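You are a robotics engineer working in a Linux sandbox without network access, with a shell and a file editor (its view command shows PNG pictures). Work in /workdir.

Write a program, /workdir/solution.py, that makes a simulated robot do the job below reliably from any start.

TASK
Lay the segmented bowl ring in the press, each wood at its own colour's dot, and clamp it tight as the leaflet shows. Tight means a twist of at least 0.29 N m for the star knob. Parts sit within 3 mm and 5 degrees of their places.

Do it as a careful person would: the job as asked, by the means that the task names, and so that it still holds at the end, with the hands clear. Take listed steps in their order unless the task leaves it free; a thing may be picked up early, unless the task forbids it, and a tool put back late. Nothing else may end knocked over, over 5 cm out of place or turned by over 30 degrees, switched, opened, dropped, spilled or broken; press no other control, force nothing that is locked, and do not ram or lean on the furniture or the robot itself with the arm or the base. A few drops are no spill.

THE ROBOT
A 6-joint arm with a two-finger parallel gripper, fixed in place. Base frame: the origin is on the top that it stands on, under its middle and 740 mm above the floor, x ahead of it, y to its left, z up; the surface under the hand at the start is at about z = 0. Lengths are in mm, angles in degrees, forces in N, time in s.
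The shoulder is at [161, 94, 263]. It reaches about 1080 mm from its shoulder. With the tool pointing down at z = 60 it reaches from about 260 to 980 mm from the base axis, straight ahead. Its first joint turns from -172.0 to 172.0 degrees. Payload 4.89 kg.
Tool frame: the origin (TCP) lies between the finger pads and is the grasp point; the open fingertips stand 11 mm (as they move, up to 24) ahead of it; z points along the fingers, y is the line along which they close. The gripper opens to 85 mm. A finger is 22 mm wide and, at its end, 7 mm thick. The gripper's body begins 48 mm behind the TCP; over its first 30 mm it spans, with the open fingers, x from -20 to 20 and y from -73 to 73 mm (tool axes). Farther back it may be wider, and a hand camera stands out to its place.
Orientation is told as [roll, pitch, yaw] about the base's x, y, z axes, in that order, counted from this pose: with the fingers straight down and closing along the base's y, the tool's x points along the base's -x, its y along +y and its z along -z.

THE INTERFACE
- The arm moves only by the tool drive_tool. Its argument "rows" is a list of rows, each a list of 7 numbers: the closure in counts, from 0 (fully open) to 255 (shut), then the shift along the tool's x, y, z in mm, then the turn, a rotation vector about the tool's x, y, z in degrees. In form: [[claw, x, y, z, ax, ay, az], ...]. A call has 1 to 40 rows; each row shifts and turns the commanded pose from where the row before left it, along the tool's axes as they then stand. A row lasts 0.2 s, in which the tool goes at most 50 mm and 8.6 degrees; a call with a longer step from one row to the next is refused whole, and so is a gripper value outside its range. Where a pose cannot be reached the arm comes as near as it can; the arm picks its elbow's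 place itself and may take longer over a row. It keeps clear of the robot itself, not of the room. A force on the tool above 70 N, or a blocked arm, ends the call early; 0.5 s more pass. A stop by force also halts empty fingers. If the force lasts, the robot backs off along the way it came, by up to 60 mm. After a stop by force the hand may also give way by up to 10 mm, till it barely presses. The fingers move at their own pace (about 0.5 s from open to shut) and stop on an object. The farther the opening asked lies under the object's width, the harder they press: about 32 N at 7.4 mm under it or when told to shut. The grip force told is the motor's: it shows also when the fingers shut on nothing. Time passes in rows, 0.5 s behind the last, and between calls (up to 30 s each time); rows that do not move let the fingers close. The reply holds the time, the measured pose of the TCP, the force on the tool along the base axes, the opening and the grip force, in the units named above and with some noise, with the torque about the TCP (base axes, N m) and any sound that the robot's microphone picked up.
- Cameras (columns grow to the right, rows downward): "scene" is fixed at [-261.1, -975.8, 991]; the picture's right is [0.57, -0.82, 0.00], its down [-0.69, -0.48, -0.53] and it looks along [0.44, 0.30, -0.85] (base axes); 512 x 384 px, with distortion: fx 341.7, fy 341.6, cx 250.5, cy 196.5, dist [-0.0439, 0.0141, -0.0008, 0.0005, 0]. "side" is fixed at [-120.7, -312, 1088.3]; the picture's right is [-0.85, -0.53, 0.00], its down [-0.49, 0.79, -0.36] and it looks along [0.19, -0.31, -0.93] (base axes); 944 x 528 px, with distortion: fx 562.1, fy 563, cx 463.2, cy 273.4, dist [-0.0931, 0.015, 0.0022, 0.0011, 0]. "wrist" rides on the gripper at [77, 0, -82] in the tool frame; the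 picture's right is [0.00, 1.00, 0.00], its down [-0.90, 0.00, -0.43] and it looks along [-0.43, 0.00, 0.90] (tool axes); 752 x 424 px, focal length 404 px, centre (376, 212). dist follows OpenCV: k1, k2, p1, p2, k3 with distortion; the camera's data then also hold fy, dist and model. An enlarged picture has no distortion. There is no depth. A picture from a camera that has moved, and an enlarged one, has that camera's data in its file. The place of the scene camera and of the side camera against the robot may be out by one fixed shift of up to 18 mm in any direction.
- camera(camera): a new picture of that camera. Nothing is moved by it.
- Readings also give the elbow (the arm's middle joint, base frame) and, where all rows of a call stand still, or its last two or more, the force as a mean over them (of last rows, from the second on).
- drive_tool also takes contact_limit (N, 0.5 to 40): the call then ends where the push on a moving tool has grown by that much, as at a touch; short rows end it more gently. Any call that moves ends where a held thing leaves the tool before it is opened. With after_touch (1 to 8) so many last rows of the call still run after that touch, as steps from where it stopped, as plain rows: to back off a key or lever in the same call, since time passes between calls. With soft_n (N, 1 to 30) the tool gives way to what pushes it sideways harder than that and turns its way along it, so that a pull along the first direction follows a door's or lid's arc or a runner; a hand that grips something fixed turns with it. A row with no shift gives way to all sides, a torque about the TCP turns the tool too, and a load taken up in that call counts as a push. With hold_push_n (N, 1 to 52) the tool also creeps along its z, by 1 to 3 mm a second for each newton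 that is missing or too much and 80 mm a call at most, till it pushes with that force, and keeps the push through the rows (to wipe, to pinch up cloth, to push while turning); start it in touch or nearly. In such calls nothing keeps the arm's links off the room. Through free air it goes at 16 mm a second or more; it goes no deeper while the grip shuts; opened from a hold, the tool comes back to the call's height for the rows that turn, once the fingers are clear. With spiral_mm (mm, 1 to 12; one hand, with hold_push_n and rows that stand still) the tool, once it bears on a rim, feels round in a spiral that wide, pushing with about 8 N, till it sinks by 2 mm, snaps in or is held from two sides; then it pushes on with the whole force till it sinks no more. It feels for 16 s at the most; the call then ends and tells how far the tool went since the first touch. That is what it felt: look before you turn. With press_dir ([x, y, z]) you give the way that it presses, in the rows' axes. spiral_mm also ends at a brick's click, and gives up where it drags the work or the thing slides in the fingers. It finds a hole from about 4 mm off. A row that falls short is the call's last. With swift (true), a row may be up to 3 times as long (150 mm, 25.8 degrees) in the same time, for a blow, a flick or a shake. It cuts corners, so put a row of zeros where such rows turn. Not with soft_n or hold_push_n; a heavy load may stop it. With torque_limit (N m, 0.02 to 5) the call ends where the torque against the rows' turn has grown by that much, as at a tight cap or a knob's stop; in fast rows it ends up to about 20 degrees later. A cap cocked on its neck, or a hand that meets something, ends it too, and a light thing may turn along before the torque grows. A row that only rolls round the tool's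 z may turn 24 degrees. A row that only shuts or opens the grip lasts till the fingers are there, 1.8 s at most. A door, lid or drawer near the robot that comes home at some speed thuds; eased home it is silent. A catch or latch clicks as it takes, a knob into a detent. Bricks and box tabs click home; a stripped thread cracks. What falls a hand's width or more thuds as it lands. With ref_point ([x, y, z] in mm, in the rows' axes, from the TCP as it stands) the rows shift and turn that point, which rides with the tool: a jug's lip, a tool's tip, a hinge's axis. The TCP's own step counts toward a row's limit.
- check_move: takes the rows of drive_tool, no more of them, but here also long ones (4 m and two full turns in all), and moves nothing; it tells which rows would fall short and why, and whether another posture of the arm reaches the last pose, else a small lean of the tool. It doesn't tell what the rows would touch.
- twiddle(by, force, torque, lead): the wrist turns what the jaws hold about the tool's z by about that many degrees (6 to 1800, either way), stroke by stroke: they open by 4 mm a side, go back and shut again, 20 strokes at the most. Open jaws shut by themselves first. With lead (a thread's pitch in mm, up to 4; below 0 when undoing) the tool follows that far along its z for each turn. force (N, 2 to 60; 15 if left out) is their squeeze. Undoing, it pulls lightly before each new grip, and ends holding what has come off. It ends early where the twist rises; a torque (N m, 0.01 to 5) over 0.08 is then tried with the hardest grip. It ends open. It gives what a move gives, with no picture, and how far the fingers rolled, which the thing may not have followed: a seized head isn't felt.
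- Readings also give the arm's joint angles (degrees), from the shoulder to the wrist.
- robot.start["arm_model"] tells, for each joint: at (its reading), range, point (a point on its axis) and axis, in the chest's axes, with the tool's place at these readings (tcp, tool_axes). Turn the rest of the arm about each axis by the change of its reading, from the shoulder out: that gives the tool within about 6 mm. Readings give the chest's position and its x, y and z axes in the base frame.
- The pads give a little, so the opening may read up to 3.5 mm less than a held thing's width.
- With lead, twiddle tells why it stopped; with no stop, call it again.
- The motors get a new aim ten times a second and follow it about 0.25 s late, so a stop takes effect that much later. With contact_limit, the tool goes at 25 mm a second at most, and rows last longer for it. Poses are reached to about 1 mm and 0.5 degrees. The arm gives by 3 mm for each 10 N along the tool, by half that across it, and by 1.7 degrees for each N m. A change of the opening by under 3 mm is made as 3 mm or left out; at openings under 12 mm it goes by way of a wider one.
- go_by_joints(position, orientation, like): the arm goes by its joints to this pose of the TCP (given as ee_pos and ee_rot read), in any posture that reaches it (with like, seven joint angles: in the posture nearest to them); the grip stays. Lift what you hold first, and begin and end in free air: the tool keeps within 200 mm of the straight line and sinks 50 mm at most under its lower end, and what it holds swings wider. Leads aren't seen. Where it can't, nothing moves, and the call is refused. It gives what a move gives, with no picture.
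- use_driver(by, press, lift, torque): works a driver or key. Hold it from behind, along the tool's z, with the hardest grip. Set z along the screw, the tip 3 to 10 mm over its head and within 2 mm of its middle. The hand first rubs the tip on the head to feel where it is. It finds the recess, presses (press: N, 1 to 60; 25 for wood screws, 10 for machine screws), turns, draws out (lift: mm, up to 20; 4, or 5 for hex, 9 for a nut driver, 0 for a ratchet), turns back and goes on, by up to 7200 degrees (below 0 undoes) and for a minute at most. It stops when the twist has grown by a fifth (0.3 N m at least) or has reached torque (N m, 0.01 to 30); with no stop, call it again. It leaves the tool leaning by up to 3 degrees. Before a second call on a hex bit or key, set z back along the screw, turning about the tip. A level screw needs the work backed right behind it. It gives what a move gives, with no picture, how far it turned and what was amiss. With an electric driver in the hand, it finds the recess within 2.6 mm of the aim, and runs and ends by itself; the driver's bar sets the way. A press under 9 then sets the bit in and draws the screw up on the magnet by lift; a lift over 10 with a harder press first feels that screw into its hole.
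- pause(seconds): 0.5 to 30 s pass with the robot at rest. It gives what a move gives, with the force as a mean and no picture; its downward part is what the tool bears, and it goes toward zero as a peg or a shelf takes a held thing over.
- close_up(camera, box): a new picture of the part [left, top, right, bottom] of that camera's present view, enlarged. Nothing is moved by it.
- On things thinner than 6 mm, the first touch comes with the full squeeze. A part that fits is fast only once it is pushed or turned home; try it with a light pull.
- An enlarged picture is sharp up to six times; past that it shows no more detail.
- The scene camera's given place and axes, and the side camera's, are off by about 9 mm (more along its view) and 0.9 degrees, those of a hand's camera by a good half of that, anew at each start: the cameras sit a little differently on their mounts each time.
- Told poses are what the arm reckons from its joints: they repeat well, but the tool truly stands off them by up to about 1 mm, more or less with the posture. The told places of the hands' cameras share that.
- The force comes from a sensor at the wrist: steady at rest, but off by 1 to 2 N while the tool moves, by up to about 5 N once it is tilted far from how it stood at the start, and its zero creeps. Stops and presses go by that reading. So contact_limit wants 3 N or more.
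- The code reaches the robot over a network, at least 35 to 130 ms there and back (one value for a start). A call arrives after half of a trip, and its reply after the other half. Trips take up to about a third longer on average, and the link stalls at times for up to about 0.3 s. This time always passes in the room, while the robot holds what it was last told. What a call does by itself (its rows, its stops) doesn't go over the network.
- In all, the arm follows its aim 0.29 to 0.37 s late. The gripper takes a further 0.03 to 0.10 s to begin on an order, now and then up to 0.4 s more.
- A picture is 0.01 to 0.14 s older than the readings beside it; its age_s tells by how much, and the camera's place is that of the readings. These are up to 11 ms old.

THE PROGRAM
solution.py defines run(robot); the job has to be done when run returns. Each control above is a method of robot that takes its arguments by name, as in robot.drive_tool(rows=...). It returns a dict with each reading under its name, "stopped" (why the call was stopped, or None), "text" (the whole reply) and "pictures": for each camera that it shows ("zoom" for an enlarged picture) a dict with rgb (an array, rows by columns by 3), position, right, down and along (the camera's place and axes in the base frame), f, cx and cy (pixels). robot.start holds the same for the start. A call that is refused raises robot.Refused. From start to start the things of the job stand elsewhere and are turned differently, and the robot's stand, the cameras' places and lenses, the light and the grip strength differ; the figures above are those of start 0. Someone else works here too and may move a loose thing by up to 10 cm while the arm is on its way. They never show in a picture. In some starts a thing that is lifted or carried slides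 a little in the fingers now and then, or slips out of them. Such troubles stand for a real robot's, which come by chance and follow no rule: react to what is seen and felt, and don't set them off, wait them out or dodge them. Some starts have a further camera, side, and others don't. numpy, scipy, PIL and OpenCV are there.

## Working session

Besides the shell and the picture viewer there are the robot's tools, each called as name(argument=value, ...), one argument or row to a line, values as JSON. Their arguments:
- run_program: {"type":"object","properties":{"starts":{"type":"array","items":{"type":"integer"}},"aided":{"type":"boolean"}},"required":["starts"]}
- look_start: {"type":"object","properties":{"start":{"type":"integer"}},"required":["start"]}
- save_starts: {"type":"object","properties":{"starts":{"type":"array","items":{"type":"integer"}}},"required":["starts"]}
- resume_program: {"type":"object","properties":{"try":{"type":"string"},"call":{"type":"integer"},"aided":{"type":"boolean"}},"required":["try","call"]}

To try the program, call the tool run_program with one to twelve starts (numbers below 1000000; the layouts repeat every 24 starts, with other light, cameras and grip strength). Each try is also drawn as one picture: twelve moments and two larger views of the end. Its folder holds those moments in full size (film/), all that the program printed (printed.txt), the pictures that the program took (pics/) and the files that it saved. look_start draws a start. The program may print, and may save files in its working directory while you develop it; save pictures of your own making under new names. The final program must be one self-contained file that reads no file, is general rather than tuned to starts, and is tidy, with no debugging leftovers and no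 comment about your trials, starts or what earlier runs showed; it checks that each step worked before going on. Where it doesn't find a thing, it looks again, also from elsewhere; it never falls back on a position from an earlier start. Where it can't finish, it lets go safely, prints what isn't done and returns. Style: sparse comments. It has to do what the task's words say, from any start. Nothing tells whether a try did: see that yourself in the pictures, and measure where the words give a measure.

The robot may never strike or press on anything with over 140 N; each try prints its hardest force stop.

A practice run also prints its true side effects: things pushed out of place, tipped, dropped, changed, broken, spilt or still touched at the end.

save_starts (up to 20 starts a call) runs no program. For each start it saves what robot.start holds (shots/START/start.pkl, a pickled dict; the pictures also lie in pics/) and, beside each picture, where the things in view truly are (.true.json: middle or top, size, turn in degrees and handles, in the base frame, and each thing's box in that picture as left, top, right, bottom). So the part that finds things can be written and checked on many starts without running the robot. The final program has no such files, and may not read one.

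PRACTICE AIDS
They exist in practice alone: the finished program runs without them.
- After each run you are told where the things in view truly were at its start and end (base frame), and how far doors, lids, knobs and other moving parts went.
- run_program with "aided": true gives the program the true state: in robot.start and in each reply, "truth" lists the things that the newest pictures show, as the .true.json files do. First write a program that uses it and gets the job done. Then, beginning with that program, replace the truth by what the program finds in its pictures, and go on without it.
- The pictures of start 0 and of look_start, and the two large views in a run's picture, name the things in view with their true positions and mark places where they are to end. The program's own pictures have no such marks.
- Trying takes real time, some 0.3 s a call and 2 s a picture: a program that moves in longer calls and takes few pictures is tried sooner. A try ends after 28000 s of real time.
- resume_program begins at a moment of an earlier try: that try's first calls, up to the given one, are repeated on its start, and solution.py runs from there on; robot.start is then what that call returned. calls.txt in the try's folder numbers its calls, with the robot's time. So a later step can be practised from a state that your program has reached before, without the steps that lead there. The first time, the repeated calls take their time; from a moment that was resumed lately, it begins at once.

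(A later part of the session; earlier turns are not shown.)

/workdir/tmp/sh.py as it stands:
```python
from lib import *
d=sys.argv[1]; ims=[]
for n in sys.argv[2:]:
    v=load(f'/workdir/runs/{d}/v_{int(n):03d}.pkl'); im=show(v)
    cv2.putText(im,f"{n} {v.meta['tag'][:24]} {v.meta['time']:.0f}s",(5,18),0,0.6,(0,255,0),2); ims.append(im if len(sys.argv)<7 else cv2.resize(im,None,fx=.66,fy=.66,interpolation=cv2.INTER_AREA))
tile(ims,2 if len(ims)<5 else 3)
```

run_program(
  starts=[95,96,97,98,99,100,101,102,103,104,105,83],
  aided=true,
)

```text
start 95: the program ran to its end; ended at 726 s after 467 calls; force stops 0; side effects: none; picture: runs/028_start95/film.png
truly, at the start (base frame, mm): maple segment middle [206.0, -771.0, 11.0], turned -15.0 degrees; walnut segment middle [-33.0, -679.0, 11.0], turned 52.0 degrees; maple segment middle [357.0, -835.0, 11.0], turned 146.0 degrees; padauk segment middle [382.0, -690.0, 11.0], turned 73.0 degrees; maple segment middle [317.0, -714.0, 11.0], turned -2.0 degrees; walnut segment middle [284.0, -964.0, 11.0], turned 6.0 degrees; maple segment middle [280.0, -787.0, 11.0], turned 13.0 degrees; padauk segment middle [7.0, -610.0, 11.0], turned -59.0 degrees; maple segment middle [146.0, -706.0, 11.0], turned 46.0 degrees; walnut segment middle [138.0, -778.0, 11.0], turned -120.0 degrees; maple segment middle [194.0, -986.0, 11.0], turned 118.0 degrees; padauk segment middle [278.0, -873.0, 11.0], turned -6.0 degrees; pressure disc middle [275.0, -205.0, 16.0], turned -13.0 degrees; steel collar middle [170.0, -364.0, 5.0], turned -132.0 degrees; star knob middle [15.0, -441.0, 12.0], turned 21.0 degrees; segment press leaflet middle [518.0, -444.0, 133.0], turned -88.0 degrees
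truly, at the end (base frame, mm): maple segment middle [250.0, -613.0, 29.0], turned -90.0 degrees; walnut segment middle [287.0, -477.0, 29.0], turned 60.0 degrees; maple segment middle [186.0, -504.0, 29.0], turned 150.0 degrees; padauk segment middle [323.0, -540.0, 29.0], turned 0.0 degrees; maple segment middle [313.0, -577.0, 29.0], turned -30.0 degrees; walnut segment middle [177.0, -541.0, 29.0], turned 180.0 degrees; maple segment middle [313.0, -504.0, 29.0], turned 30.0 degrees; padauk segment middle [214.0, -603.0, 29.0], turned -120.0 degrees; maple segment middle [251.0, -467.0, 29.0], turned 90.0 degrees; walnut segment middle [286.0, -604.0, 29.0], turned -60.0 degrees; maple segment middle [187.0, -577.0, 29.0], turned -150.0 degrees; padauk segment middle [212.0, -478.0, 29.0], turned 120.0 degrees; pressure disc middle [250.0, -540.0, 56.0], turned -9.0 degrees; steel collar middle [250.0, -540.0, 77.0], turned -135.0 degrees; star knob middle [250.0, -540.0, 94.0], turned 25.0 degrees; segment press leaflet middle [518.0, -444.0, 133.0], turned -88.0 degrees
padauk: the part slipped out
end: tight=True placed=15 t=726s calls=467 pics=66 cpu=75

start 96: the program ran to its end; ended at 623 s after 415 calls; force stops 0; side effects: none; picture: runs/028_start96/film.png
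truly, at the start (base frame, mm): maple segment middle [205.0, -798.0, 11.0], turned 91.0 degrees; walnut segment middle [71.0, -793.0, 11.0], turned 58.0 degrees; maple segment middle [336.0, -869.0, 11.0], turned -129.0 degrees; padauk segment middle [398.0, -715.0, 11.0], turned 105.0 degrees; maple segment middle [271.0, -719.0, 11.0], turned -178.0 degrees; walnut segment middle [284.0, -807.0, 11.0], turned 71.0 degrees; maple segment middle [389.0, -798.0, 11.0], turned -158.0 degrees; padauk segment middle [87.0, -716.0, 11.0], turned -65.0 degrees; maple segment middle [184.0, -731.0, 11.0], turned -90.0 degrees; walnut segment middle [29.0, -858.0, 11.0], turned -34.0 degrees; maple segment middle [473.0, -935.0, 11.0], turned -59.0 degrees; padauk segment middle [200.0, -970.0, 11.0], turned -156.0 degrees; pressure disc middle [322.0, -314.0, 16.0], turned 84.0 degrees; steel collar middle [45.0, -597.0, 5.0], turned 79.0 degrees; star knob middle [109.0, -242.0, 12.0], turned -113.0 degrees; green pencil middle [369.0, -65.0, 86.0], turned 90.0 degrees
truly, at the end (base frame, mm): maple segment middle [250.0, -467.0, 29.0], turned 90.0 degrees; walnut segment middle [178.0, -540.0, 29.0], turned 180.0 degrees; maple segment middle [314.0, -576.0, 29.0], turned -30.0 degrees; padauk segment middle [214.0, -477.0, 29.0], turned 120.0 degrees; maple segment middle [187.0, -577.0, 29.0], turned -150.0 degrees; walnut segment middle [287.0, -476.0, 29.0], turned 60.0 degrees; maple segment middle [187.0, -504.0, 29.0], turned 150.0 degrees; padauk segment middle [214.0, -603.0, 29.0], turned -120.0 degrees; maple segment middle [251.0, -613.0, 29.0], turned -90.0 degrees; walnut segment middle [287.0, -603.0, 29.0], turned -60.0 degrees; maple segment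 middle [313.0, -504.0, 29.0], turned 30.0 degrees; padauk segment middle [323.0, -540.0, 29.0], turned 0.0 degrees; pressure disc middle [250.0, -540.0, 56.0], turned 55.0 degrees; steel collar middle [250.0, -540.0, 77.0], turned 107.0 degrees; star knob middle [250.0, -540.0, 94.0], turned -128.0 degrees; segment press leaflet middle [548.0, -633.0, 133.0], turned -91.0 degrees
end: tight=True placed=15 t=623s calls=415 pics=59 cpu=58

start 97: the program ran to its end; ended at 671 s after 446 calls; force stops 0; side effects: none; picture: runs/028_start97/film.png
truly, at the start (base frame, mm): maple segment middle [277.0, -713.0, 11.0], turned 13.0 degrees; walnut segment middle [185.0, -708.0, 11.0], turned -157.0 degrees; maple segment middle [350.0, -798.0, 11.0], turned 91.0 degrees; padauk segment middle [365.0, -635.0, 11.0], turned 115.0 degrees; maple segment middle [306.0, -579.0, 11.0], turned 80.0 degrees; walnut segment middle [282.0, -783.0, 11.0], turned -180.0 degrees; maple segment middle [385.0, -697.0, 11.0], turned 21.0 degrees; padauk segment middle [132.0, -514.0, 11.0], turned 92.0 degrees; maple segment middle [176.0, -599.0, 11.0], turned 39.0 degrees; walnut segment middle [272.0, -897.0, 11.0], turned 165.0 degrees; maple segment middle [525.0, -801.0, 11.0], turned 31.0 degrees; padauk segment middle [223.0, -790.0, 11.0], turned -18.0 degrees; pressure disc middle [375.0, -115.0, 16.0], turned 76.0 degrees; steel collar middle [123.0, -425.0, 5.0], turned -56.0 degrees; star knob middle [72.0, -274.0, 12.0], turned -127.0 degrees; green pencil middle [419.0, 35.0, 86.0], turned 90.0 degrees
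truly, at the end (base frame, mm): maple segment middle [364.0, -477.0, 29.0], turned -30.0 degrees; walnut segment middle [337.0, -503.0, 29.0], turned -60.0 degrees; maple segment middle [237.0, -404.0, 29.0], turned 150.0 degrees; padauk segment middle [373.0, -440.0, 29.0], turned 0.0 degrees; maple segment middle [237.0, -476.0, 29.0], turned -150.0 degrees; walnut segment middle [228.0, -440.0, 29.0], turned -180.0 degrees; maple segment middle [364.0, -404.0, 29.0], turned 30.0 degrees; padauk segment middle [264.0, -377.0, 29.0], turned 120.0 degrees; maple segment middle [301.0, -367.0, 29.0], turned 90.0 degrees; walnut segment middle [337.0, -377.0, 29.0], turned 60.0 degrees; maple segment middle [300.0, -513.0, 29.0], turned -90.0 degrees; padauk segment middle [264.0, -503.0, 29.0], turned -120.0 degrees; pressure disc middle [301.0, -440.0, 56.0], turned 46.0 degrees; steel collar middle [300.0, -440.0, 77.0], turned -26.0 degrees; star knob middle [300.0, -440.0, 94.0], turned -129.0 degrees; segment press leaflet middle [591.0, -440.0, 133.0], turned -90.0 degrees
end: tight=True placed=15 t=671s calls=446 pics=60 cpu=66

start 98: the program ran to its end; ended at 739 s after 460 calls; force stops 0; side effects: none; picture: runs/028_start98/film.png
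truly, at the start (base frame, mm): maple segment middle [164.0, -867.0, 11.0], turned -19.0 degrees; walnut segment middle [49.0, -764.0, 11.0], turned 77.0 degrees; maple segment middle [416.0, -857.0, 11.0], turned 166.0 degrees; padauk segment middle [388.0, -769.0, 11.0], turned -64.0 degrees; maple segment middle [267.0, -776.0, 11.0], turned -123.0 degrees; walnut segment middle [253.0, -964.0, 11.0], turned -29.0 degrees; maple segment middle [259.0, -855.0, 11.0], turned 11.0 degrees; padauk segment middle [47.0, -698.0, 11.0], turned 38.0 degrees; maple segment middle [205.0, -783.0, 11.0], turned 4.0 degrees; walnut segment middle [183.0, -988.0, 11.0], turned 107.0 degrees; maple segment middle [350.0, -835.0, 11.0], turned 91.0 degrees; padauk segment middle [314.0, -941.0, 11.0], turned -25.0 degrees; pressure disc middle [297.0, -256.0, 16.0], turned 95.0 degrees; steel collar middle [47.0, -520.0, 5.0], turned -57.0 degrees; star knob middle [77.0, -447.0, 12.0], turned -119.0 degrees; green pencil middle [289.0, -115.0, 86.0], turned 90.0 degrees
truly, at the end (base frame, mm): maple segment middle [187.0, -627.0, 29.0], turned -151.0 degrees; walnut segment middle [177.0, -590.0, 29.0], turned 179.0 degrees; maple segment middle [187.0, -553.0, 29.0], turned 149.0 degrees; padauk segment middle [213.0, -653.0, 29.0], turned -121.0 degrees; maple segment middle [250.0, -663.0, 29.0], turned -91.0 degrees; walnut segment middle [286.0, -654.0, 29.0], turned -61.0 degrees; maple segment middle [312.0, -553.0, 29.0], turned 30.0 degrees; padauk segment middle [214.0, -526.0, 29.0], turned 120.0 degrees; maple segment middle [313.0, -628.0, 29.0], turned -31.0 degrees; walnut segment middle [286.0, -526.0, 29.0], turned 60.0 degrees; maple segment middle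 [250.0, -517.0, 29.0], turned 90.0 degrees; padauk segment middle [323.0, -592.0, 29.0], turned -1.0 degrees; pressure disc middle [250.0, -591.0, 56.0], turned 99.0 degrees; steel collar middle [250.0, -591.0, 77.0], turned -28.0 degrees; star knob middle [250.0, -590.0, 94.0], turned -124.0 degrees; segment press leaflet middle [541.0, -590.0, 133.0], turned -90.0 degrees
padauk: the part wasn't gripped
end: tight=True placed=15 t=739s calls=460 pics=63 cpu=73

start 99: the program ran to its end; ended at 777 s after 513 calls; force stops 0; side effects: none; picture: runs/028_start99/film.png
truly, at the start (base frame, mm): maple segment middle [268.0, -740.0, 11.0], turned 69.0 degrees; walnut segment middle [178.0, -739.0, 11.0], turned 17.0 degrees; maple segment middle [423.0, -801.0, 11.0], turned 54.0 degrees; padauk segment middle [386.0, -740.0, 11.0], turned -75.0 degrees; maple segment middle [327.0, -725.0, 11.0], turned -5.0 degrees; walnut segment middle [133.0, -840.0, 11.0], turned -23.0 degrees; maple segment middle [321.0, -805.0, 11.0], turned -171.0 degrees; padauk segment middle [137.0, -673.0, 11.0], turned 41.0 degrees; maple segment middle [273.0, -685.0, 11.0], turned 93.0 degrees; walnut segment middle [190.0, -860.0, 11.0], turned -5.0 degrees; maple segment middle [529.0, -859.0, 11.0], turned -136.0 degrees; padauk segment middle [317.0, -927.0, 11.0], turned -18.0 degrees; pressure disc middle [273.0, -267.0, 16.0], turned 168.0 degrees; steel collar middle [102.0, -423.0, 5.0], turned 115.0 degrees; star knob middle [18.0, -397.0, 12.0], turned 100.0 degrees
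truly, at the end (base frame, mm): maple segment middle [300.0, -467.0, 29.0], turned 90.0 degrees; walnut segment middle [337.0, -477.0, 29.0], turned 60.0 degrees; maple segment middle [364.0, -504.0, 29.0], turned 31.0 degrees; padauk segment middle [265.0, -604.0, 29.0], turned -119.0 degrees; maple segment middle [364.0, -576.0, 29.0], turned -30.0 degrees; walnut segment middle [338.0, -603.0, 29.0], turned -60.0 degrees; maple segment middle [238.0, -577.0, 29.0], turned -150.0 degrees; padauk segment middle [264.0, -477.0, 29.0], turned 120.0 degrees; maple segment middle [237.0, -504.0, 29.0], turned 150.0 degrees; walnut segment middle [228.0, -541.0, 29.0], turned -180.0 degrees; maple segment middle [302.0, -613.0, 29.0], turned -90.0 degrees; padauk segment middle [373.0, -540.0, 29.0], turned 0.0 degrees; pressure disc middle [300.0, -541.0, 56.0], turned 168.0 degrees; steel collar middle [300.0, -540.0, 77.0], turned 145.0 degrees; star knob middle [300.0, -540.0, 94.0], turned 114.0 degrees; segment press leaflet middle [591.0, -498.0, 133.0], turned -89.0 degrees
maple: the part wasn't gripped
knob: the part wasn't gripped
end: tight=True placed=15 t=778s calls=513 pics=69 cpu=122

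start 100: the program ran to its end; ended at 769 s after 464 calls; force stops 0; side effects: none; picture: runs/028_start100/film.png
truly, at the start (base frame, mm): maple segment middle [235.0, -827.0, 11.0], turned 178.0 degrees; walnut segment middle [162.0, -850.0, 11.0], turned 32.0 degrees; maple segment middle [452.0, -736.0, 11.0], turned -24.0 degrees; padauk segment middle [389.0, -734.0, 11.0], turned -55.0 degrees; maple segment middle [317.0, -714.0, 11.0], turned -1.0 degrees; walnut segment middle [290.0, -993.0, 11.0], turned -166.0 degrees; maple segment middle [335.0, -826.0, 11.0], turned 32.0 degrees; padauk segment middle [69.0, -662.0, 11.0], turned 36.0 degrees; maple segment middle [134.0, -687.0, 11.0], turned -133.0 degrees; walnut segment middle [80.0, -886.0, 11.0], turned 126.0 degrees; maple segment middle [464.0, -906.0, 11.0], turned -115.0 degrees; padauk segment middle [359.0, -907.0, 11.0], turned 89.0 degrees; pressure disc middle [360.0, -306.0, 16.0], turned -164.0 degrees; steel collar middle [456.0, -585.0, 5.0], turned 175.0 degrees; star knob middle [186.0, -351.0, 12.0], turned 86.0 degrees; segment press leaflet middle [591.0, -540.0, 133.0], turned -90.0 degrees
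truly, at the end (base frame, mm): maple segment middle [237.0, -505.0, 29.0], turned 150.0 degrees; walnut segment middle [336.0, -476.0, 29.0], turned 60.0 degrees; maple segment middle [363.0, -576.0, 29.0], turned -30.0 degrees; padauk segment middle [265.0, -604.0, 29.0], turned -120.0 degrees; maple segment middle [363.0, -503.0, 29.0], turned 31.0 degrees; walnut segment middle [337.0, -603.0, 29.0], turned -60.0 degrees; maple segment middle [301.0, -613.0, 29.0], turned -90.0 degrees; padauk segment middle [263.0, -477.0, 29.0], turned 120.0 degrees; maple segment middle [237.0, -577.0, 29.0], turned -150.0 degrees; walnut segment middle [228.0, -541.0, 29.0], turned -179.0 degrees; maple segment middle [300.0, -467.0, 29.0], turned 90.0 degrees; padauk segment middle [373.0, -540.0, 29.0], turned 0.0 degrees; pressure disc middle [300.0, -540.0, 56.0], turned 166.0 degrees; steel collar middle [300.0, -540.0, 77.0], turned 175.0 degrees; star knob middle [300.0, -540.0, 94.0], turned 53.0 degrees; segment press leaflet middle [591.0, -540.0, 133.0], turned -90.0 degrees
collar: no collar part can be reached
end: tight=True placed=15 t=769s calls=464 pics=72 cpu=108

start 101: the program ran to its end; ended at 685 s after 426 calls; force stops 0; side effects: none; picture: runs/028_start101/film.png
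truly, at the start (base frame, mm): maple segment middle [388.0, -760.0, 11.0], turned 33.0 degrees; walnut segment middle [120.0, -766.0, 11.0], turned -95.0 degrees; maple segment middle [461.0, -741.0, 11.0], turned 41.0 degrees; padauk segment middle [426.0, -648.0, 11.0], turned -125.0 degrees; maple segment middle [295.0, -673.0, 11.0], turned 6.0 degrees; walnut segment middle [280.0, -936.0, 11.0], turned -127.0 degrees; maple segment middle [295.0, -789.0, 11.0], turned 22.0 degrees; padauk segment middle [118.0, -608.0, 11.0], turned -37.0 degrees; maple segment middle [236.0, -712.0, 11.0], turned 111.0 degrees; walnut segment middle [234.0, -840.0, 11.0], turned -153.0 degrees; maple segment middle [571.0, -878.0, 11.0], turned 90.0 degrees; padauk segment middle [377.0, -862.0, 11.0], turned -122.0 degrees; pressure disc middle [373.0, -246.0, 16.0], turned -17.0 degrees; steel collar middle [134.0, -434.0, 5.0], turned 174.0 degrees; star knob middle [150.0, -251.0, 12.0], turned -69.0 degrees; green pencil middle [419.0, -15.0, 86.0], turned 90.0 degrees
truly, at the end (base frame, mm): maple segment middle [300.0, -417.0, 29.0], turned 90.0 degrees; walnut segment middle [337.0, -553.0, 29.0], turned -60.0 degrees; maple segment middle [363.0, -454.0, 29.0], turned 30.0 degrees; padauk segment middle [264.0, -553.0, 29.0], turned -120.0 degrees; maple segment middle [363.0, -526.0, 29.0], turned -30.0 degrees; walnut segment middle [337.0, -427.0, 29.0], turned 60.0 degrees; maple segment middle [301.0, -563.0, 29.0], turned -90.0 degrees; padauk segment middle [373.0, -490.0, 29.0], turned 0.0 degrees; maple segment middle [238.0, -453.0, 29.0], turned 150.0 degrees; walnut segment middle [227.0, -489.0, 29.0], turned -180.0 degrees; maple segment middle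 [237.0, -526.0, 29.0], turned -150.0 degrees; padauk segment middle [264.0, -427.0, 29.0], turned 120.0 degrees; pressure disc middle [300.0, -490.0, 56.0], turned -46.0 degrees; steel collar middle [300.0, -490.0, 77.0], turned -155.0 degrees; star knob middle [300.0, -490.0, 94.0], turned -70.0 degrees; segment press leaflet middle [596.0, -483.0, 133.0], turned -90.0 degrees
padauk: the part wasn't gripped
end: tight=True placed=15 t=685s calls=426 pics=63 cpu=73

start 102: the program ran to its end; ended at 630 s after 412 calls; force stops 0; side effects: none; picture: runs/028_start102/film.png
truly, at the start (base frame, mm): maple segment middle [142.0, -682.0, 11.0], turned 61.0 degrees; walnut segment middle [42.0, -673.0, 11.0], turned -149.0 degrees; maple segment middle [401.0, -782.0, 11.0], turned 162.0 degrees; padauk segment middle [415.0, -672.0, 11.0], turned 150.0 degrees; maple segment middle [315.0, -658.0, 11.0], turned 179.0 degrees; walnut segment middle [180.0, -929.0, 11.0], turned 157.0 degrees; maple segment middle [305.0, -776.0, 11.0], turned 16.0 degrees; padauk segment middle [207.0, -789.0, 11.0], turned 77.0 degrees; maple segment middle [216.0, -708.0, 11.0], turned 11.0 degrees; walnut segment middle [118.0, -777.0, 11.0], turned -128.0 degrees; maple segment middle [435.0, -886.0, 11.0], turned 146.0 degrees; padauk segment middle [319.0, -848.0, 11.0], turned 114.0 degrees; pressure disc middle [333.0, -182.0, 16.0], turned -179.0 degrees; steel collar middle [182.0, -231.0, 5.0], turned 90.0 degrees; star knob middle [298.0, -317.0, 12.0], turned 163.0 degrees; segment press leaflet middle [573.0, -593.0, 133.0], turned -97.0 degrees
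truly, at the end (base frame, mm): maple segment middle [298.0, -417.0, 29.0], turned 91.0 degrees; walnut segment middle [227.0, -492.0, 29.0], turned -179.0 degrees; maple segment middle [236.0, -455.0, 29.0], turned 151.0 degrees; padauk segment middle [262.0, -428.0, 29.0], turned 121.0 degrees; maple segment middle [238.0, -528.0, 29.0], turned -149.0 degrees; walnut segment middle [335.0, -426.0, 29.0], turned 61.0 degrees; maple segment middle [364.0, -525.0, 29.0], turned -29.0 degrees; padauk segment middle [373.0, -489.0, 29.0], turned 1.0 degrees; maple segment middle [363.0, -453.0, 29.0], turned 31.0 degrees; walnut segment middle [338.0, -552.0, 29.0], turned -59.0 degrees; maple segment middle [301.0, -563.0, 29.0], turned -89.0 degrees; padauk segment middle [265.0, -554.0, 29.0], turned -119.0 degrees; pressure disc middle [300.0, -490.0, 56.0], turned 151.0 degrees; steel collar middle [300.0, -489.0, 77.0], turned 119.0 degrees; star knob middle [300.0, -490.0, 94.0], turned 112.0 degrees; segment press leaflet middle [573.0, -593.0, 133.0], turned -97.0 degrees
end: tight=True placed=15 t=630s calls=412 pics=59 cpu=62

start 103: the program ran to its end; ended at 669 s after 419 calls; force stops 0; side effects: none; picture: runs/028_start103/film.png
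truly, at the start (base frame, mm): maple segment middle [213.0, -785.0, 11.0], turned 5.0 degrees; walnut segment middle [154.0, -828.0, 11.0], turned 126.0 degrees; maple segment middle [429.0, -776.0, 11.0], turned 32.0 degrees; padauk segment middle [338.0, -726.0, 11.0], turned -40.0 degrees; maple segment middle [274.0, -745.0, 11.0], turned 49.0 degrees; walnut segment middle [115.0, -934.0, 11.0], turned -128.0 degrees; maple segment middle [318.0, -818.0, 11.0], turned -149.0 degrees; padauk segment middle [92.0, -725.0, 11.0], turned -73.0 degrees; maple segment middle [56.0, -572.0, 11.0], turned -169.0 degrees; walnut segment middle [31.0, -742.0, 11.0], turned -170.0 degrees; maple segment middle [321.0, -916.0, 11.0], turned 107.0 degrees; padauk segment middle [253.0, -893.0, 11.0], turned 3.0 degrees; pressure disc middle [272.0, -213.0, 16.0], turned -158.0 degrees; steel collar middle [42.0, -493.0, 5.0], turned 15.0 degrees; star knob middle [123.0, -272.0, 12.0], turned 83.0 degrees
truly, at the end (base frame, mm): maple segment middle [314.0, -577.0, 29.0], turned -30.0 degrees; walnut segment middle [287.0, -477.0, 29.0], turned 60.0 degrees; maple segment middle [251.0, -467.0, 29.0], turned 90.0 degrees; padauk segment middle [323.0, -540.0, 29.0], turned 0.0 degrees; maple segment middle [314.0, -504.0, 29.0], turned 30.0 degrees; walnut segment middle [286.0, -603.0, 29.0], turned -60.0 degrees; maple segment middle [250.0, -613.0, 29.0], turned -90.0 degrees; padauk segment middle [214.0, -604.0, 29.0], turned -120.0 degrees; maple segment middle [188.0, -577.0, 29.0], turned -149.0 degrees; walnut segment middle [177.0, -540.0, 29.0], turned -180.0 degrees; maple segment middle [187.0, -504.0, 29.0], turned 150.0 degrees; padauk segment middle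 [214.0, -477.0, 29.0], turned 120.0 degrees; pressure disc middle [251.0, -540.0, 56.0], turned -158.0 degrees; steel collar middle [250.0, -540.0, 77.0], turned 45.0 degrees; star knob middle [250.0, -540.0, 94.0], turned 82.0 degrees; segment press leaflet middle [520.0, -499.0, 133.0], turned -89.0 degrees
end: tight=True placed=15 t=668s calls=419 pics=59 cpu=64

start 104: the program ran to its end; ended at 624 s after 392 calls; force stops 0; side effects: none; picture: runs/028_start104/film.png
truly, at the start (base frame, mm): maple segment middle [253.0, -750.0, 11.0], turned 102.0 degrees; walnut segment middle [60.0, -706.0, 11.0], turned -121.0 degrees; maple segment middle [456.0, -753.0, 11.0], turned 3.0 degrees; padauk segment middle [433.0, -685.0, 11.0], turned 106.0 degrees; maple segment middle [320.0, -661.0, 11.0], turned -144.0 degrees; walnut segment middle [176.0, -887.0, 11.0], turned -111.0 degrees; maple segment middle [309.0, -775.0, 11.0], turned 5.0 degrees; padauk segment middle [100.0, -501.0, 11.0], turned -46.0 degrees; maple segment middle [126.0, -573.0, 11.0], turned 155.0 degrees; walnut segment middle [128.0, -808.0, 11.0], turned -134.0 degrees; maple segment middle [380.0, -753.0, 11.0], turned 29.0 degrees; padauk segment middle [440.0, -850.0, 11.0], turned -12.0 degrees; pressure disc middle [344.0, -187.0, 16.0], turned -172.0 degrees; steel collar middle [196.0, -285.0, 5.0], turned 78.0 degrees; star knob middle [90.0, -384.0, 12.0], turned -22.0 degrees
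truly, at the end (base frame, mm): maple segment middle [301.0, -417.0, 29.0], turned 90.0 degrees; walnut segment middle [336.0, -554.0, 29.0], turned -60.0 degrees; maple segment middle [364.0, -527.0, 29.0], turned -30.0 degrees; padauk segment middle [264.0, -426.0, 29.0], turned 120.0 degrees; maple segment middle [237.0, -527.0, 29.0], turned -150.0 degrees; walnut segment middle [337.0, -427.0, 29.0], turned 60.0 degrees; maple segment middle [300.0, -563.0, 29.0], turned -90.0 degrees; padauk segment middle [373.0, -490.0, 29.0], turned 0.0 degrees; maple segment middle [237.0, -454.0, 29.0], turned 150.0 degrees; walnut segment middle [227.0, -490.0, 29.0], turned -180.0 degrees; maple segment middle [363.0, -454.0, 29.0], turned 30.0 degrees; padauk segment middle [264.0, -553.0, 29.0], turned -120.0 degrees; pressure disc middle [300.0, -491.0, 56.0], turned 158.0 degrees; steel collar middle [300.0, -490.0, 77.0], turned 78.0 degrees; star knob middle [300.0, -490.0, 94.0], turned -37.0 degrees; segment press leaflet middle [583.0, -451.0, 133.0], turned -91.0 degrees
end: tight=True placed=15 t=624s calls=392 pics=57 cpu=61

start 105: the program ran to its end; ended at 710 s after 440 calls; force stops 0; side effects: none; picture: runs/028_start105/film.png
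truly, at the start (base frame, mm): maple segment middle [746.0, -435.0, 11.0], turned 69.0 degrees; walnut segment middle [654.0, -516.0, 11.0], turned -106.0 degrees; maple segment middle [850.0, -339.0, 11.0], turned 36.0 degrees; padauk segment middle [817.0, -277.0, 11.0], turned -160.0 degrees; maple segment middle [673.0, -412.0, 11.0], turned -125.0 degrees; walnut segment middle [761.0, -534.0, 11.0], turned 25.0 degrees; maple segment middle [792.0, -380.0, 11.0], turned -104.0 degrees; padauk segment middle [605.0, -447.0, 11.0], turned 34.0 degrees; maple segment middle [729.0, -337.0, 11.0], turned 44.0 degrees; walnut segment middle [935.0, -541.0, 11.0], turned 0.0 degrees; maple segment middle [951.0, -343.0, 11.0], turned 1.0 degrees; padauk segment middle [811.0, -506.0, 11.0], turned -139.0 degrees; pressure disc middle [488.0, 28.0, 16.0], turned 58.0 degrees; steel collar middle [642.0, -15.0, 5.0], turned -170.0 degrees; star knob middle [535.0, -404.0, 12.0], turned 169.0 degrees
truly, at the end (base frame, mm): maple segment middle [578.0, -153.0, 29.0], turned 136.0 degrees; walnut segment middle [578.0, -256.0, 29.0], turned -134.0 degrees; maple segment middle [648.0, -135.0, 29.0], turned 76.0 degrees; padauk segment middle [558.0, -187.0, 29.0], turned 165.0 degrees; maple segment middle [611.0, -275.0, 29.0], turned -105.0 degrees; walnut segment middle [700.0, -224.0, 29.0], turned -15.0 degrees; maple segment middle [682.0, -256.0, 29.0], turned -45.0 degrees; padauk segment middle [681.0, -153.0, 29.0], turned 45.0 degrees; maple segment middle [699.0, -186.0, 29.0], turned 15.0 degrees; walnut segment middle [611.0, -135.0, 29.0], turned 106.0 degrees; maple segment middle [559.0, -224.0, 29.0], turned -164.0 degrees; padauk segment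 middle [649.0, -275.0, 29.0], turned -75.0 degrees; pressure disc middle [630.0, -206.0, 56.0], turned 30.0 degrees; steel collar middle [629.0, -205.0, 77.0], turned 160.0 degrees; star knob middle [629.0, -205.0, 94.0], turned 140.0 degrees; segment press leaflet middle [835.0, 0.0, 133.0], turned -45.0 degrees
padauk: the part wasn't gripped
end: tight=True placed=15 t=710s calls=440 pics=63 cpu=74

start 83: the program ran to its end; ended at 764 s after 476 calls; force stops 0; side effects: none; picture: runs/028_start83/film.png
truly, at the start (base frame, mm): maple segment middle [146.0, -704.0, 11.0], turned 163.0 degrees; walnut segment middle [27.0, -736.0, 11.0], turned -96.0 degrees; maple segment middle [368.0, -716.0, 11.0], turned 15.0 degrees; padauk segment middle [443.0, -682.0, 11.0], turned -121.0 degrees; maple segment middle [281.0, -723.0, 11.0], turned -18.0 degrees; walnut segment middle [282.0, -980.0, 11.0], turned -41.0 degrees; maple segment middle [336.0, -826.0, 11.0], turned 17.0 degrees; padauk segment middle [46.0, -647.0, 11.0], turned 10.0 degrees; maple segment middle [222.0, -703.0, 11.0], turned -5.0 degrees; walnut segment middle [219.0, -874.0, 11.0], turned 141.0 degrees; maple segment middle [489.0, -882.0, 11.0], turned -117.0 degrees; padauk segment middle [184.0, -794.0, 11.0], turned 13.0 degrees; pressure disc middle [303.0, -339.0, 16.0], turned -163.0 degrees; steel collar middle [56.0, -551.0, 5.0], turned -107.0 degrees; star knob middle [154.0, -246.0, 12.0], turned 79.0 degrees; green pencil middle [369.0, -65.0, 86.0], turned 90.0 degrees
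truly, at the end (base frame, mm): maple segment middle [187.0, -577.0, 29.0], turned -150.0 degrees; walnut segment middle [287.0, -603.0, 29.0], turned -60.0 degrees; maple segment middle [314.0, -576.0, 29.0], turned -30.0 degrees; padauk segment middle [214.0, -603.0, 29.0], turned -120.0 degrees; maple segment middle [250.0, -613.0, 29.0], turned -90.0 degrees; walnut segment middle [177.0, -540.0, 29.0], turned -180.0 degrees; maple segment middle [251.0, -467.0, 29.0], turned 90.0 degrees; padauk segment middle [214.0, -477.0, 29.0], turned 120.0 degrees; maple segment middle [313.0, -503.0, 29.0], turned 30.0 degrees; walnut segment middle [287.0, -477.0, 29.0], turned 60.0 degrees; maple segment middle [187.0, -504.0, 29.0], turned 150.0 degrees; padauk segment middle [323.0, -539.0, 29.0], turned 0.0 degrees; pressure disc middle [250.0, -540.0, 56.0], turned -163.0 degrees; steel collar middle [250.0, -540.0, 77.0], turned -76.0 degrees; star knob middle [250.0, -540.0, 94.0], turned 56.0 degrees; segment press leaflet middle [540.0, -432.0, 133.0], turned -91.0 degrees
end: tight=True placed=15 t=764s calls=476 pics=76 cpu=102
```

```bash
cd /workdir; grep -v "ring \|fit sight\|  turn\|feel " runs/028_start100/log.txt | sed -n '/insert.*/,$p' | tail -48 | head -40 | cut -c1-210
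```

```text
[323 494s] look 54 look_at_<genexpr>_look_round_search
[326 500s] look 55 look_at_<genexpr>_look_round_search
[326 500s] notice -> [knob[ 184.9 -352.4   12. ] y-5 s0.77] 
[326 500s] notice -> [knob[ 185.6 -352.5   12. ] y-4 s0.76] 
[329 507s] look 56 look_at_scan_search
[329 507s] notice -> [] 
[332 510s] look 57 look_at_scan_search
[332 510s] notice -> [knob[ 450.  -587.5   12. ] y18 s0.47] 
[335 517s] look 58 look_at_scan_search
[335 517s] notice -> [knob[ 185.1 -352.2   12. ] y-4 s0.75; knob[ 449.1 -590.8   12. ] y-1 s0.47] 
[338 522s] look 59 look_at_scan_search
[338 522s] notice -> [knob[ 185.5 -352.5   12. ] y-4 s0.74] 
[338 522s] notice_fallen -> None None
[341 545s] look 60 look_at_<genexpr>_look_round_search_fallen
[344 551s] look 61 look_at_<genexpr>_look_round_search_fallen
[344 551s] notice_fallen -> collar[ 380.6 -579.7   30.6] y75 s0.57 TILT65 true-est [ 75.4  -5.3 -25.6] yaw 100 tilt 0
[344 551s] search collar -> None 
[344 551s] approach raised Setback('no collar part can be reached')
[347 575s] look 62 look_at_<genexpr>_look_round_search
[350 580s] look 63 look_at_<genexpr>_look_round_search
[350 580s] notice -> [knob[ 184.9 -352.3   12. ] y-4 s0.77] 
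[350 580s] notice -> [knob[ 185.2 -352.1   12. ] y57 s0.75] 
[353 588s] look 64 look_at_scan_search
[353 588s] notice -> [] 
[356 591s] look 65 look_at_scan_search
[356 591s] notice -> [knob[ 449.9 -587.4   12. ] y17 s0.48] 
[359 598s] look 66 look_at_scan_search
[359 598s] notice -> [knob[ 185.2 -352.1   12. ] y-3 s0.74; collar[ 455.8 -585.4    5. ] y0 s0.74; knob[ 447.3 -588.3   12. ] y4 s0.47] 
[359 598s] search collar -> None 
[362 603s] look 67 approach_step_work
[362 603s] notice -> [collar[ 455.5 -585.7    5. ] y0 s0.68] 
[362 603s] approach collar -> Hold(collar[ 455.5 -585.7    5. ] y0 s0.68 tcp[ 455.5 -585.7   25.6] lean0 w34/50 direct=True) true-est [0.5 0.7 0. ] yaw 175 tilt 0
[366 610s] look 68 sight_held_pick_step
[367 611s] pick -> None width 33.6
[370 614s] look 69 sight_held_check_hold_insert
[375 621s] seat 97.35830806405032 32.84169193594968 -> -0.15830806405031694 at [ 300.2 -540.8   97.2]
[377 624s] insert -> None 
[380 626s] look 70 approach_step_work
[380 626s] notice -> [knob[ 185.9 -351.4   12. ] y-4 s0.73] 
[380 626s] approach knob -> Hold(knob[ 185.9 -351.4   12. ] y-4 s0.73 tcp[ 185.9 -351.4   26.7] lean0 w50/66 direct=True) true-est [0.1 0.4 0. ] yaw 90 tilt 0
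```

```bash
cd /workdir; grep "search\|raised\|notice_fallen\|STOP" runs/028_start83/log.txt | cut -c1-170 | head -30; echo; grep "raised\|notice_fallen\|STOP\|search .*->" runs/028_start99/log.txt runs/028_start95/log.txt | cut -c1-200; grep -c check_move runs/028_*/log.txt | tr '\n' ' '
```

```text
[32 65s] look 10 look_at_<genexpr>_look_round_search
[35 70s] look 11 look_at_<genexpr>_look_round_search
[35 70s] notice_fallen -> None None
[38 79s] look 12 look_at_scan_search
[41 85s] look 13 look_at_scan_search
[44 95s] look 14 look_at_scan_search
[47 100s] look 15 look_at_scan_search
[47 100s] notice_fallen -> None None
[50 111s] look 16 look_at_<genexpr>_look_round_search_fallen
[53 117s] look 17 look_at_<genexpr>_look_round_search_fallen
[53 117s] notice_fallen -> None None
[56 123s] look 18 look_at_scan_search
[59 127s] look 19 look_at_scan_search
[62 131s] look 20 look_at_scan_search
[65 136s] look 21 look_at_scan_search
[68 140s] look 22 look_at_scan_search
[71 151s] look 23 look_at_scan_search
[74 156s] look 24 look_at_scan_search
[74 156s] search padauk -> None 
[460 746s] STOP stopped in row 15: the torque grew by the amount asked; the commanded pose is now the measured one [250.0, -539.7, 110.6] 48.4

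runs/028_start99/log.txt:[105 166s] notice_fallen -> None None
runs/028_start99/log.txt:[105 166s] search walnut -> None 
runs/028_start99/log.txt:[234 366s] pick raised Setback("the part wasn't gripped")
runs/028_start99/log.txt:[240 375s] notice_fallen -> maple[ 196.7 -740.    11. ] y72 s0.63 true-est [ 0.3 -0.   0. ] yaw 0 tilt 0
runs/028_start99/log.txt:[240 375s] search maple -> None 
runs/028_start99/log.txt:[377 572s] pick raised Setback("the part wasn't gripped")
runs/028_start99/log.txt:[410 582s] notice_fallen -> knob[  17.7 -397.7   12. ] y70 s0.77 true-est [0.3 0.7 0. ] yaw 30 tilt 0
runs/028_start99/log.txt:[410 582s] search knob -> None 
runs/028_start99/log.txt:[494 757s] STOP stopped in row 14: the torque grew by the amount asked; the commanded pose is now the measured one [300.9, -539.8, 110.0] 49.1
runs/028_start95/log.txt:[56 98s] STOP stopped in row 6: the held thing left the tool; the commanded pose is now the measured one [113.5, -605.4, 75.2] 0.0
runs/028_start95/log.txt:[56 98s] insert raised Setback('the part slipped out')
runs/028_start95/log.txt:[62 111s] notice_fallen -> padauk[  66.5 -608.2   11. ] y-76 s0.70 true-est [-0.5  0.2  0. ] yaw 0 tilt 0
runs/028_start95/log.txt:[62 111s] search padauk -> None 
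runs/028_start95/log.txt:[219 354s] STOP stopped in row 3: it sank and bears again, or is held from two sides; the commanded pose is now the measured one [250.7, -465.9, 49.8] 24.0
runs/028_start95/log.txt:[450 708s] STOP stopped in row 14: the torque grew by the amount asked; the commanded pose is now the measured one [250.0, -539.5, 109.0] 48.3
runs/028_start100/log.txt:0 runs/028_start101/log.txt:3 runs/028_start102/log.txt:3 runs/028_start103/log.txt:3 runs/028_start104/log.txt:0 runs/028_start105/log.txt:0 runs/028_start83/log.txt:0 runs/028_start95/log.txt:21 runs/028_start96/log.txt:0 runs/028_start97/log.txt:9 runs/028_start98/log.txt:0 runs/028_start99/log.txt:45 
```

```bash
cd /workdir/tmp; grep "survey ->\|notice ->" ../runs/028_start83/log.txt | head -20 | cut -c1-700; grep "survey ->" ../runs/028_start100/log.txt | cut -c1-900; python sh.py 028_start100 7 8 57 58; cp a.png b.png;  python sh.py 028_start83 6 7 12 13
```

```text
[29 38s] notice -> [padauk[ 183.6 -793.1   11. ] y13 s0.71; walnut[ 282.7 -980.7   11. ] y-42 s0.59; walnut[ 218.7 -874.1   11. ] y141 s0.61; walnut[  25.1 -735.    11. ] y-96 s0.47; maple[ 367.4 -714.1   11. ] y15 s0.61; maple[ 144.5 -701.9   11. ] y163 s0.61; maple[ 489.1 -880.8   11. ] y-118 s0.63; maple[ 336.  -824.6   11. ] y17 s0.65; maple[ 220.9 -700.9   11. ] y-5 s0.69; maple[ 280. -721.   11.] y-17 s0.69] 
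[29 38s] notice -> [collar[  53.2 -549.2    5. ] y0 s0.82; padauk[ 183.6 -794.2   11. ] y13 s0.73; padauk[ 443.8 -680.9   11. ] y-121 s0.72; walnut[ 219.7 -874.1   11. ] y141 s0.59; walnut[  26.  -736.6   11. ] y-94 s0.62; maple[ 367.6 -715.3   11. ] y16 s0.63; maple[ 144.4 -703.8   11. ] y163 s0.67; maple[ 220.7 -702.2   11. ] y-5 s0.69; maple[ 335.8 -825.6   11. ] y16 s0.64; maple[ 280.1 -722.5   11. ] y-18 s0.67] 
[29 38s] notice -> [disc[ 303.1 -338.5   16. ] y0 s0.74; knob[ 154.1 -246.1   12. ] y49 s0.69; collar[  55.6 -550.2    5. ] y0 s0.61] 
[29 38s] notice -> [disc[ 303.3 -338.7   16. ] y0 s0.74; knob[ 154.2 -246.    12. ] y-12 s0.67] 
[29 38s] survey -> None leaflet 0.39 [ 445.4 -430.4    0.4] n=14 [disc[ 303.3 -338.7   16. ] y0 s0.74; padauk[ 183.6 -794.2   11. ] y13 s0.73; padauk[ 443.8 -680.9   11. ] y-121 s0.72; maple[ 220.7 -702.2   11. ] y-5 s0.69; maple[ 144.4 -703.8   11. ] y163 s0.67; knob[ 154.2 -246.    12. ] y-12 s0.67; maple[ 280.1 -722.5   11. ] y-18 s0.67; maple[ 335.8 -825.6   11. ] y16 s0.64; maple[ 367.6 -715.3   11. ] y16 s0.63; maple[ 489.1 -880.8   11. ] y-118 s0.63; walnut[  26.  -736.6   11. ] y-94 s0.62; collar[  55.6 -550.2    5. ] y0 s0.61; walnut[ 219.7 -874.1   11. ] y141 s0.59; walnut[ 282.7 -980.7   11. ] y-42 s0.59]
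[35 70s] notice -> [collar[  54.7 -550.5    5. ] y0 s0.69] 
[35 70s] notice -> [maple[ 280.9 -722.9   11. ] y-19 s0.52] 
[38 79s] notice -> [padauk[ 184.  -793.5   11. ] y14 s0.72; walnut[ 283.  -980.6   11. ] y-42 s0.58; walnut[ 219.1 -874.1   11. ] y141 s0.63; walnut[  26.2 -734.8   11. ] y-99 s0.50; maple[ 367.7 -714.    11. ] y14 s0.61; maple[ 489.4 -880.9   11. ] y-118 s0.63; maple[ 144.9 -702.5   11. ] y163 s0.60; maple[ 336.2 -824.6   11. ] y17 s0.64; maple[ 221. -701.   11.] y-6 s0.68; maple[ 280.5 -720.7   11. ] y-20 s0.69] 
[41 85s] notice -> [collar[  53.3 -549.2    5. ] y0 s0.81; padauk[ 183.7 -794.3   11. ] y13 s0.72; padauk[ 443.8 -680.9   11. ] y-120 s0.71; walnut[ 219.7 -874.2   11. ] y142 s0.60; walnut[  26.2 -736.8   11. ] y-94 s0.63; maple[ 367.4 -715.4   11. ] y16 s0.63; maple[ 144.4 -703.8   11. ] y163 s0.68; maple[ 220.7 -702.5   11. ] y-5 s0.69; maple[ 335.9 -825.8   11. ] y17 s0.64; maple[ 280.2 -722.5   11. ] y-18 s0.68] 
[44 95s] notice -> [disc[ 303. -338.   16.] y0 s0.74; knob[ 154.  -245.5   12. ] y51 s0.70; collar[  55.8 -550.3    5. ] y0 s0.62; maple[ 220.8 -703.5   11. ] y-9 s0.57] 
[47 100s] notice -> [disc[ 303.1 -338.4   16. ] y0 s0.74; knob[ 154.  -245.8   12. ] y50 s0.67] 
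[56 123s] notice -> [walnut[ 219.5 -873.1   11. ] y141 s0.65; walnut[ 282.8 -980.3   11. ] y-41 s0.61] 
[59 127s] notice -> [padauk[ 443.8 -680.6   11. ] y-121 s0.71; padauk[ 183.9 -793.9   11. ] y13 s0.74; walnut[ 219.3 -874.6   11. ] y141 s0.58; maple[ 368.6 -714.5   11. ] y15 s0.59; maple[ 336.5 -825.5   11. ] y18 s0.60; maple[ 145.2 -702.3   11. ] y163 s0.65; maple[ 221.3 -701.7   11. ] y-5 s0.66; maple[ 280.8 -721.5   11. ] y-17 s0.64] 
[62 131s] notice -> [collar[  54.3 -549.6    5. ] y0 s0.75; padauk[ 183.9 -794.6   11. ] y12 s0.73; walnut[  26.5 -736.3   11. ] y-96 s0.66; maple[ 280.6 -722.9   11. ] y-18 s0.61; maple[ 144.7 -704.3   11. ] y163 s0.66; maple[ 221.3 -703.3   11. ] y-6 s0.64] 
[65 136s] notice -> [disc[ 303.5 -337.9   16. ] y0 s0.74; knob[ 154.1 -245.4   12. ] y-11 s0.70; collar[  55.4 -550.8    5. ] y0 s0.63] 
[68 140s] notice -> [knob[ 154.5 -246.3   12. ] y-11 s0.75] 
[71 151s] notice -> [] 
[74 156s] notice -> [padauk[ 184.7 -793.8   11. ] y13 s0.71; padauk[  47.1 -645.8   11. ] y10 s0.63; walnut[  27.3 -735.7   11. ] y-95 s0.65; walnut[ 219.7 -874.1   11. ] y141 s0.62; maple[ 146.5 -702.4   11. ] y162 s0.58; maple[ 223.2 -701.1   11. ] y-5 s0.58] 
[77 161s] notice -> [collar[  55.4 -550.4    5. ] y0 s0.48; padauk[  46.7 -647.    11. ] y10 s0.72] 
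[98 191s] notice -> [padauk[ 184.  -794.2   11. ] y13 s0.73; walnut[ 219.3 -875.    11. ] y141 s0.68; maple[ 338.  -825.8   11. ] y19 s0.51; maple[ 281.4 -721.8   11. ] y-18 s0.56] 
[29 36s] survey -> None leaflet 0.40 [ 497.7 -541.2    0.2] n=15 [disc[ 360.5 -307.1   16. ] y0 s0.79; padauk[  68.5 -664.    11. ] y36 s0.78; walnut[ 162.1 -852.3   11. ] y32 s0.75; padauk[ 389.8 -735.3   11. ] y-55 s0.75; knob[ 185.7 -352.8   12. ] y-4 s0.73; maple[ 132.  -688.8   11. ] y-133 s0.71; walnut[  79.8 -888.5   11. ] y126 s0.70; maple[ 315.9 -715.5   11. ] y-2 s0.69; padauk[ 359.4 -909.    11. ] y89 s0.69; maple[ 334.7 -827.9   11. ] y32 s0.69; maple[ 451.5 -736.6   11. ] y-23 s0.69; maple[ 464.3 -905.6   11. ] y-115 s0.68; maple[ 234.1 -828.2   11. ] y178 s0.68; walnut[ 290.1 -994.7   11. ] y-166 s0.66; knob[ 447.7 -588.2   12. ] y2 s0.45]
```

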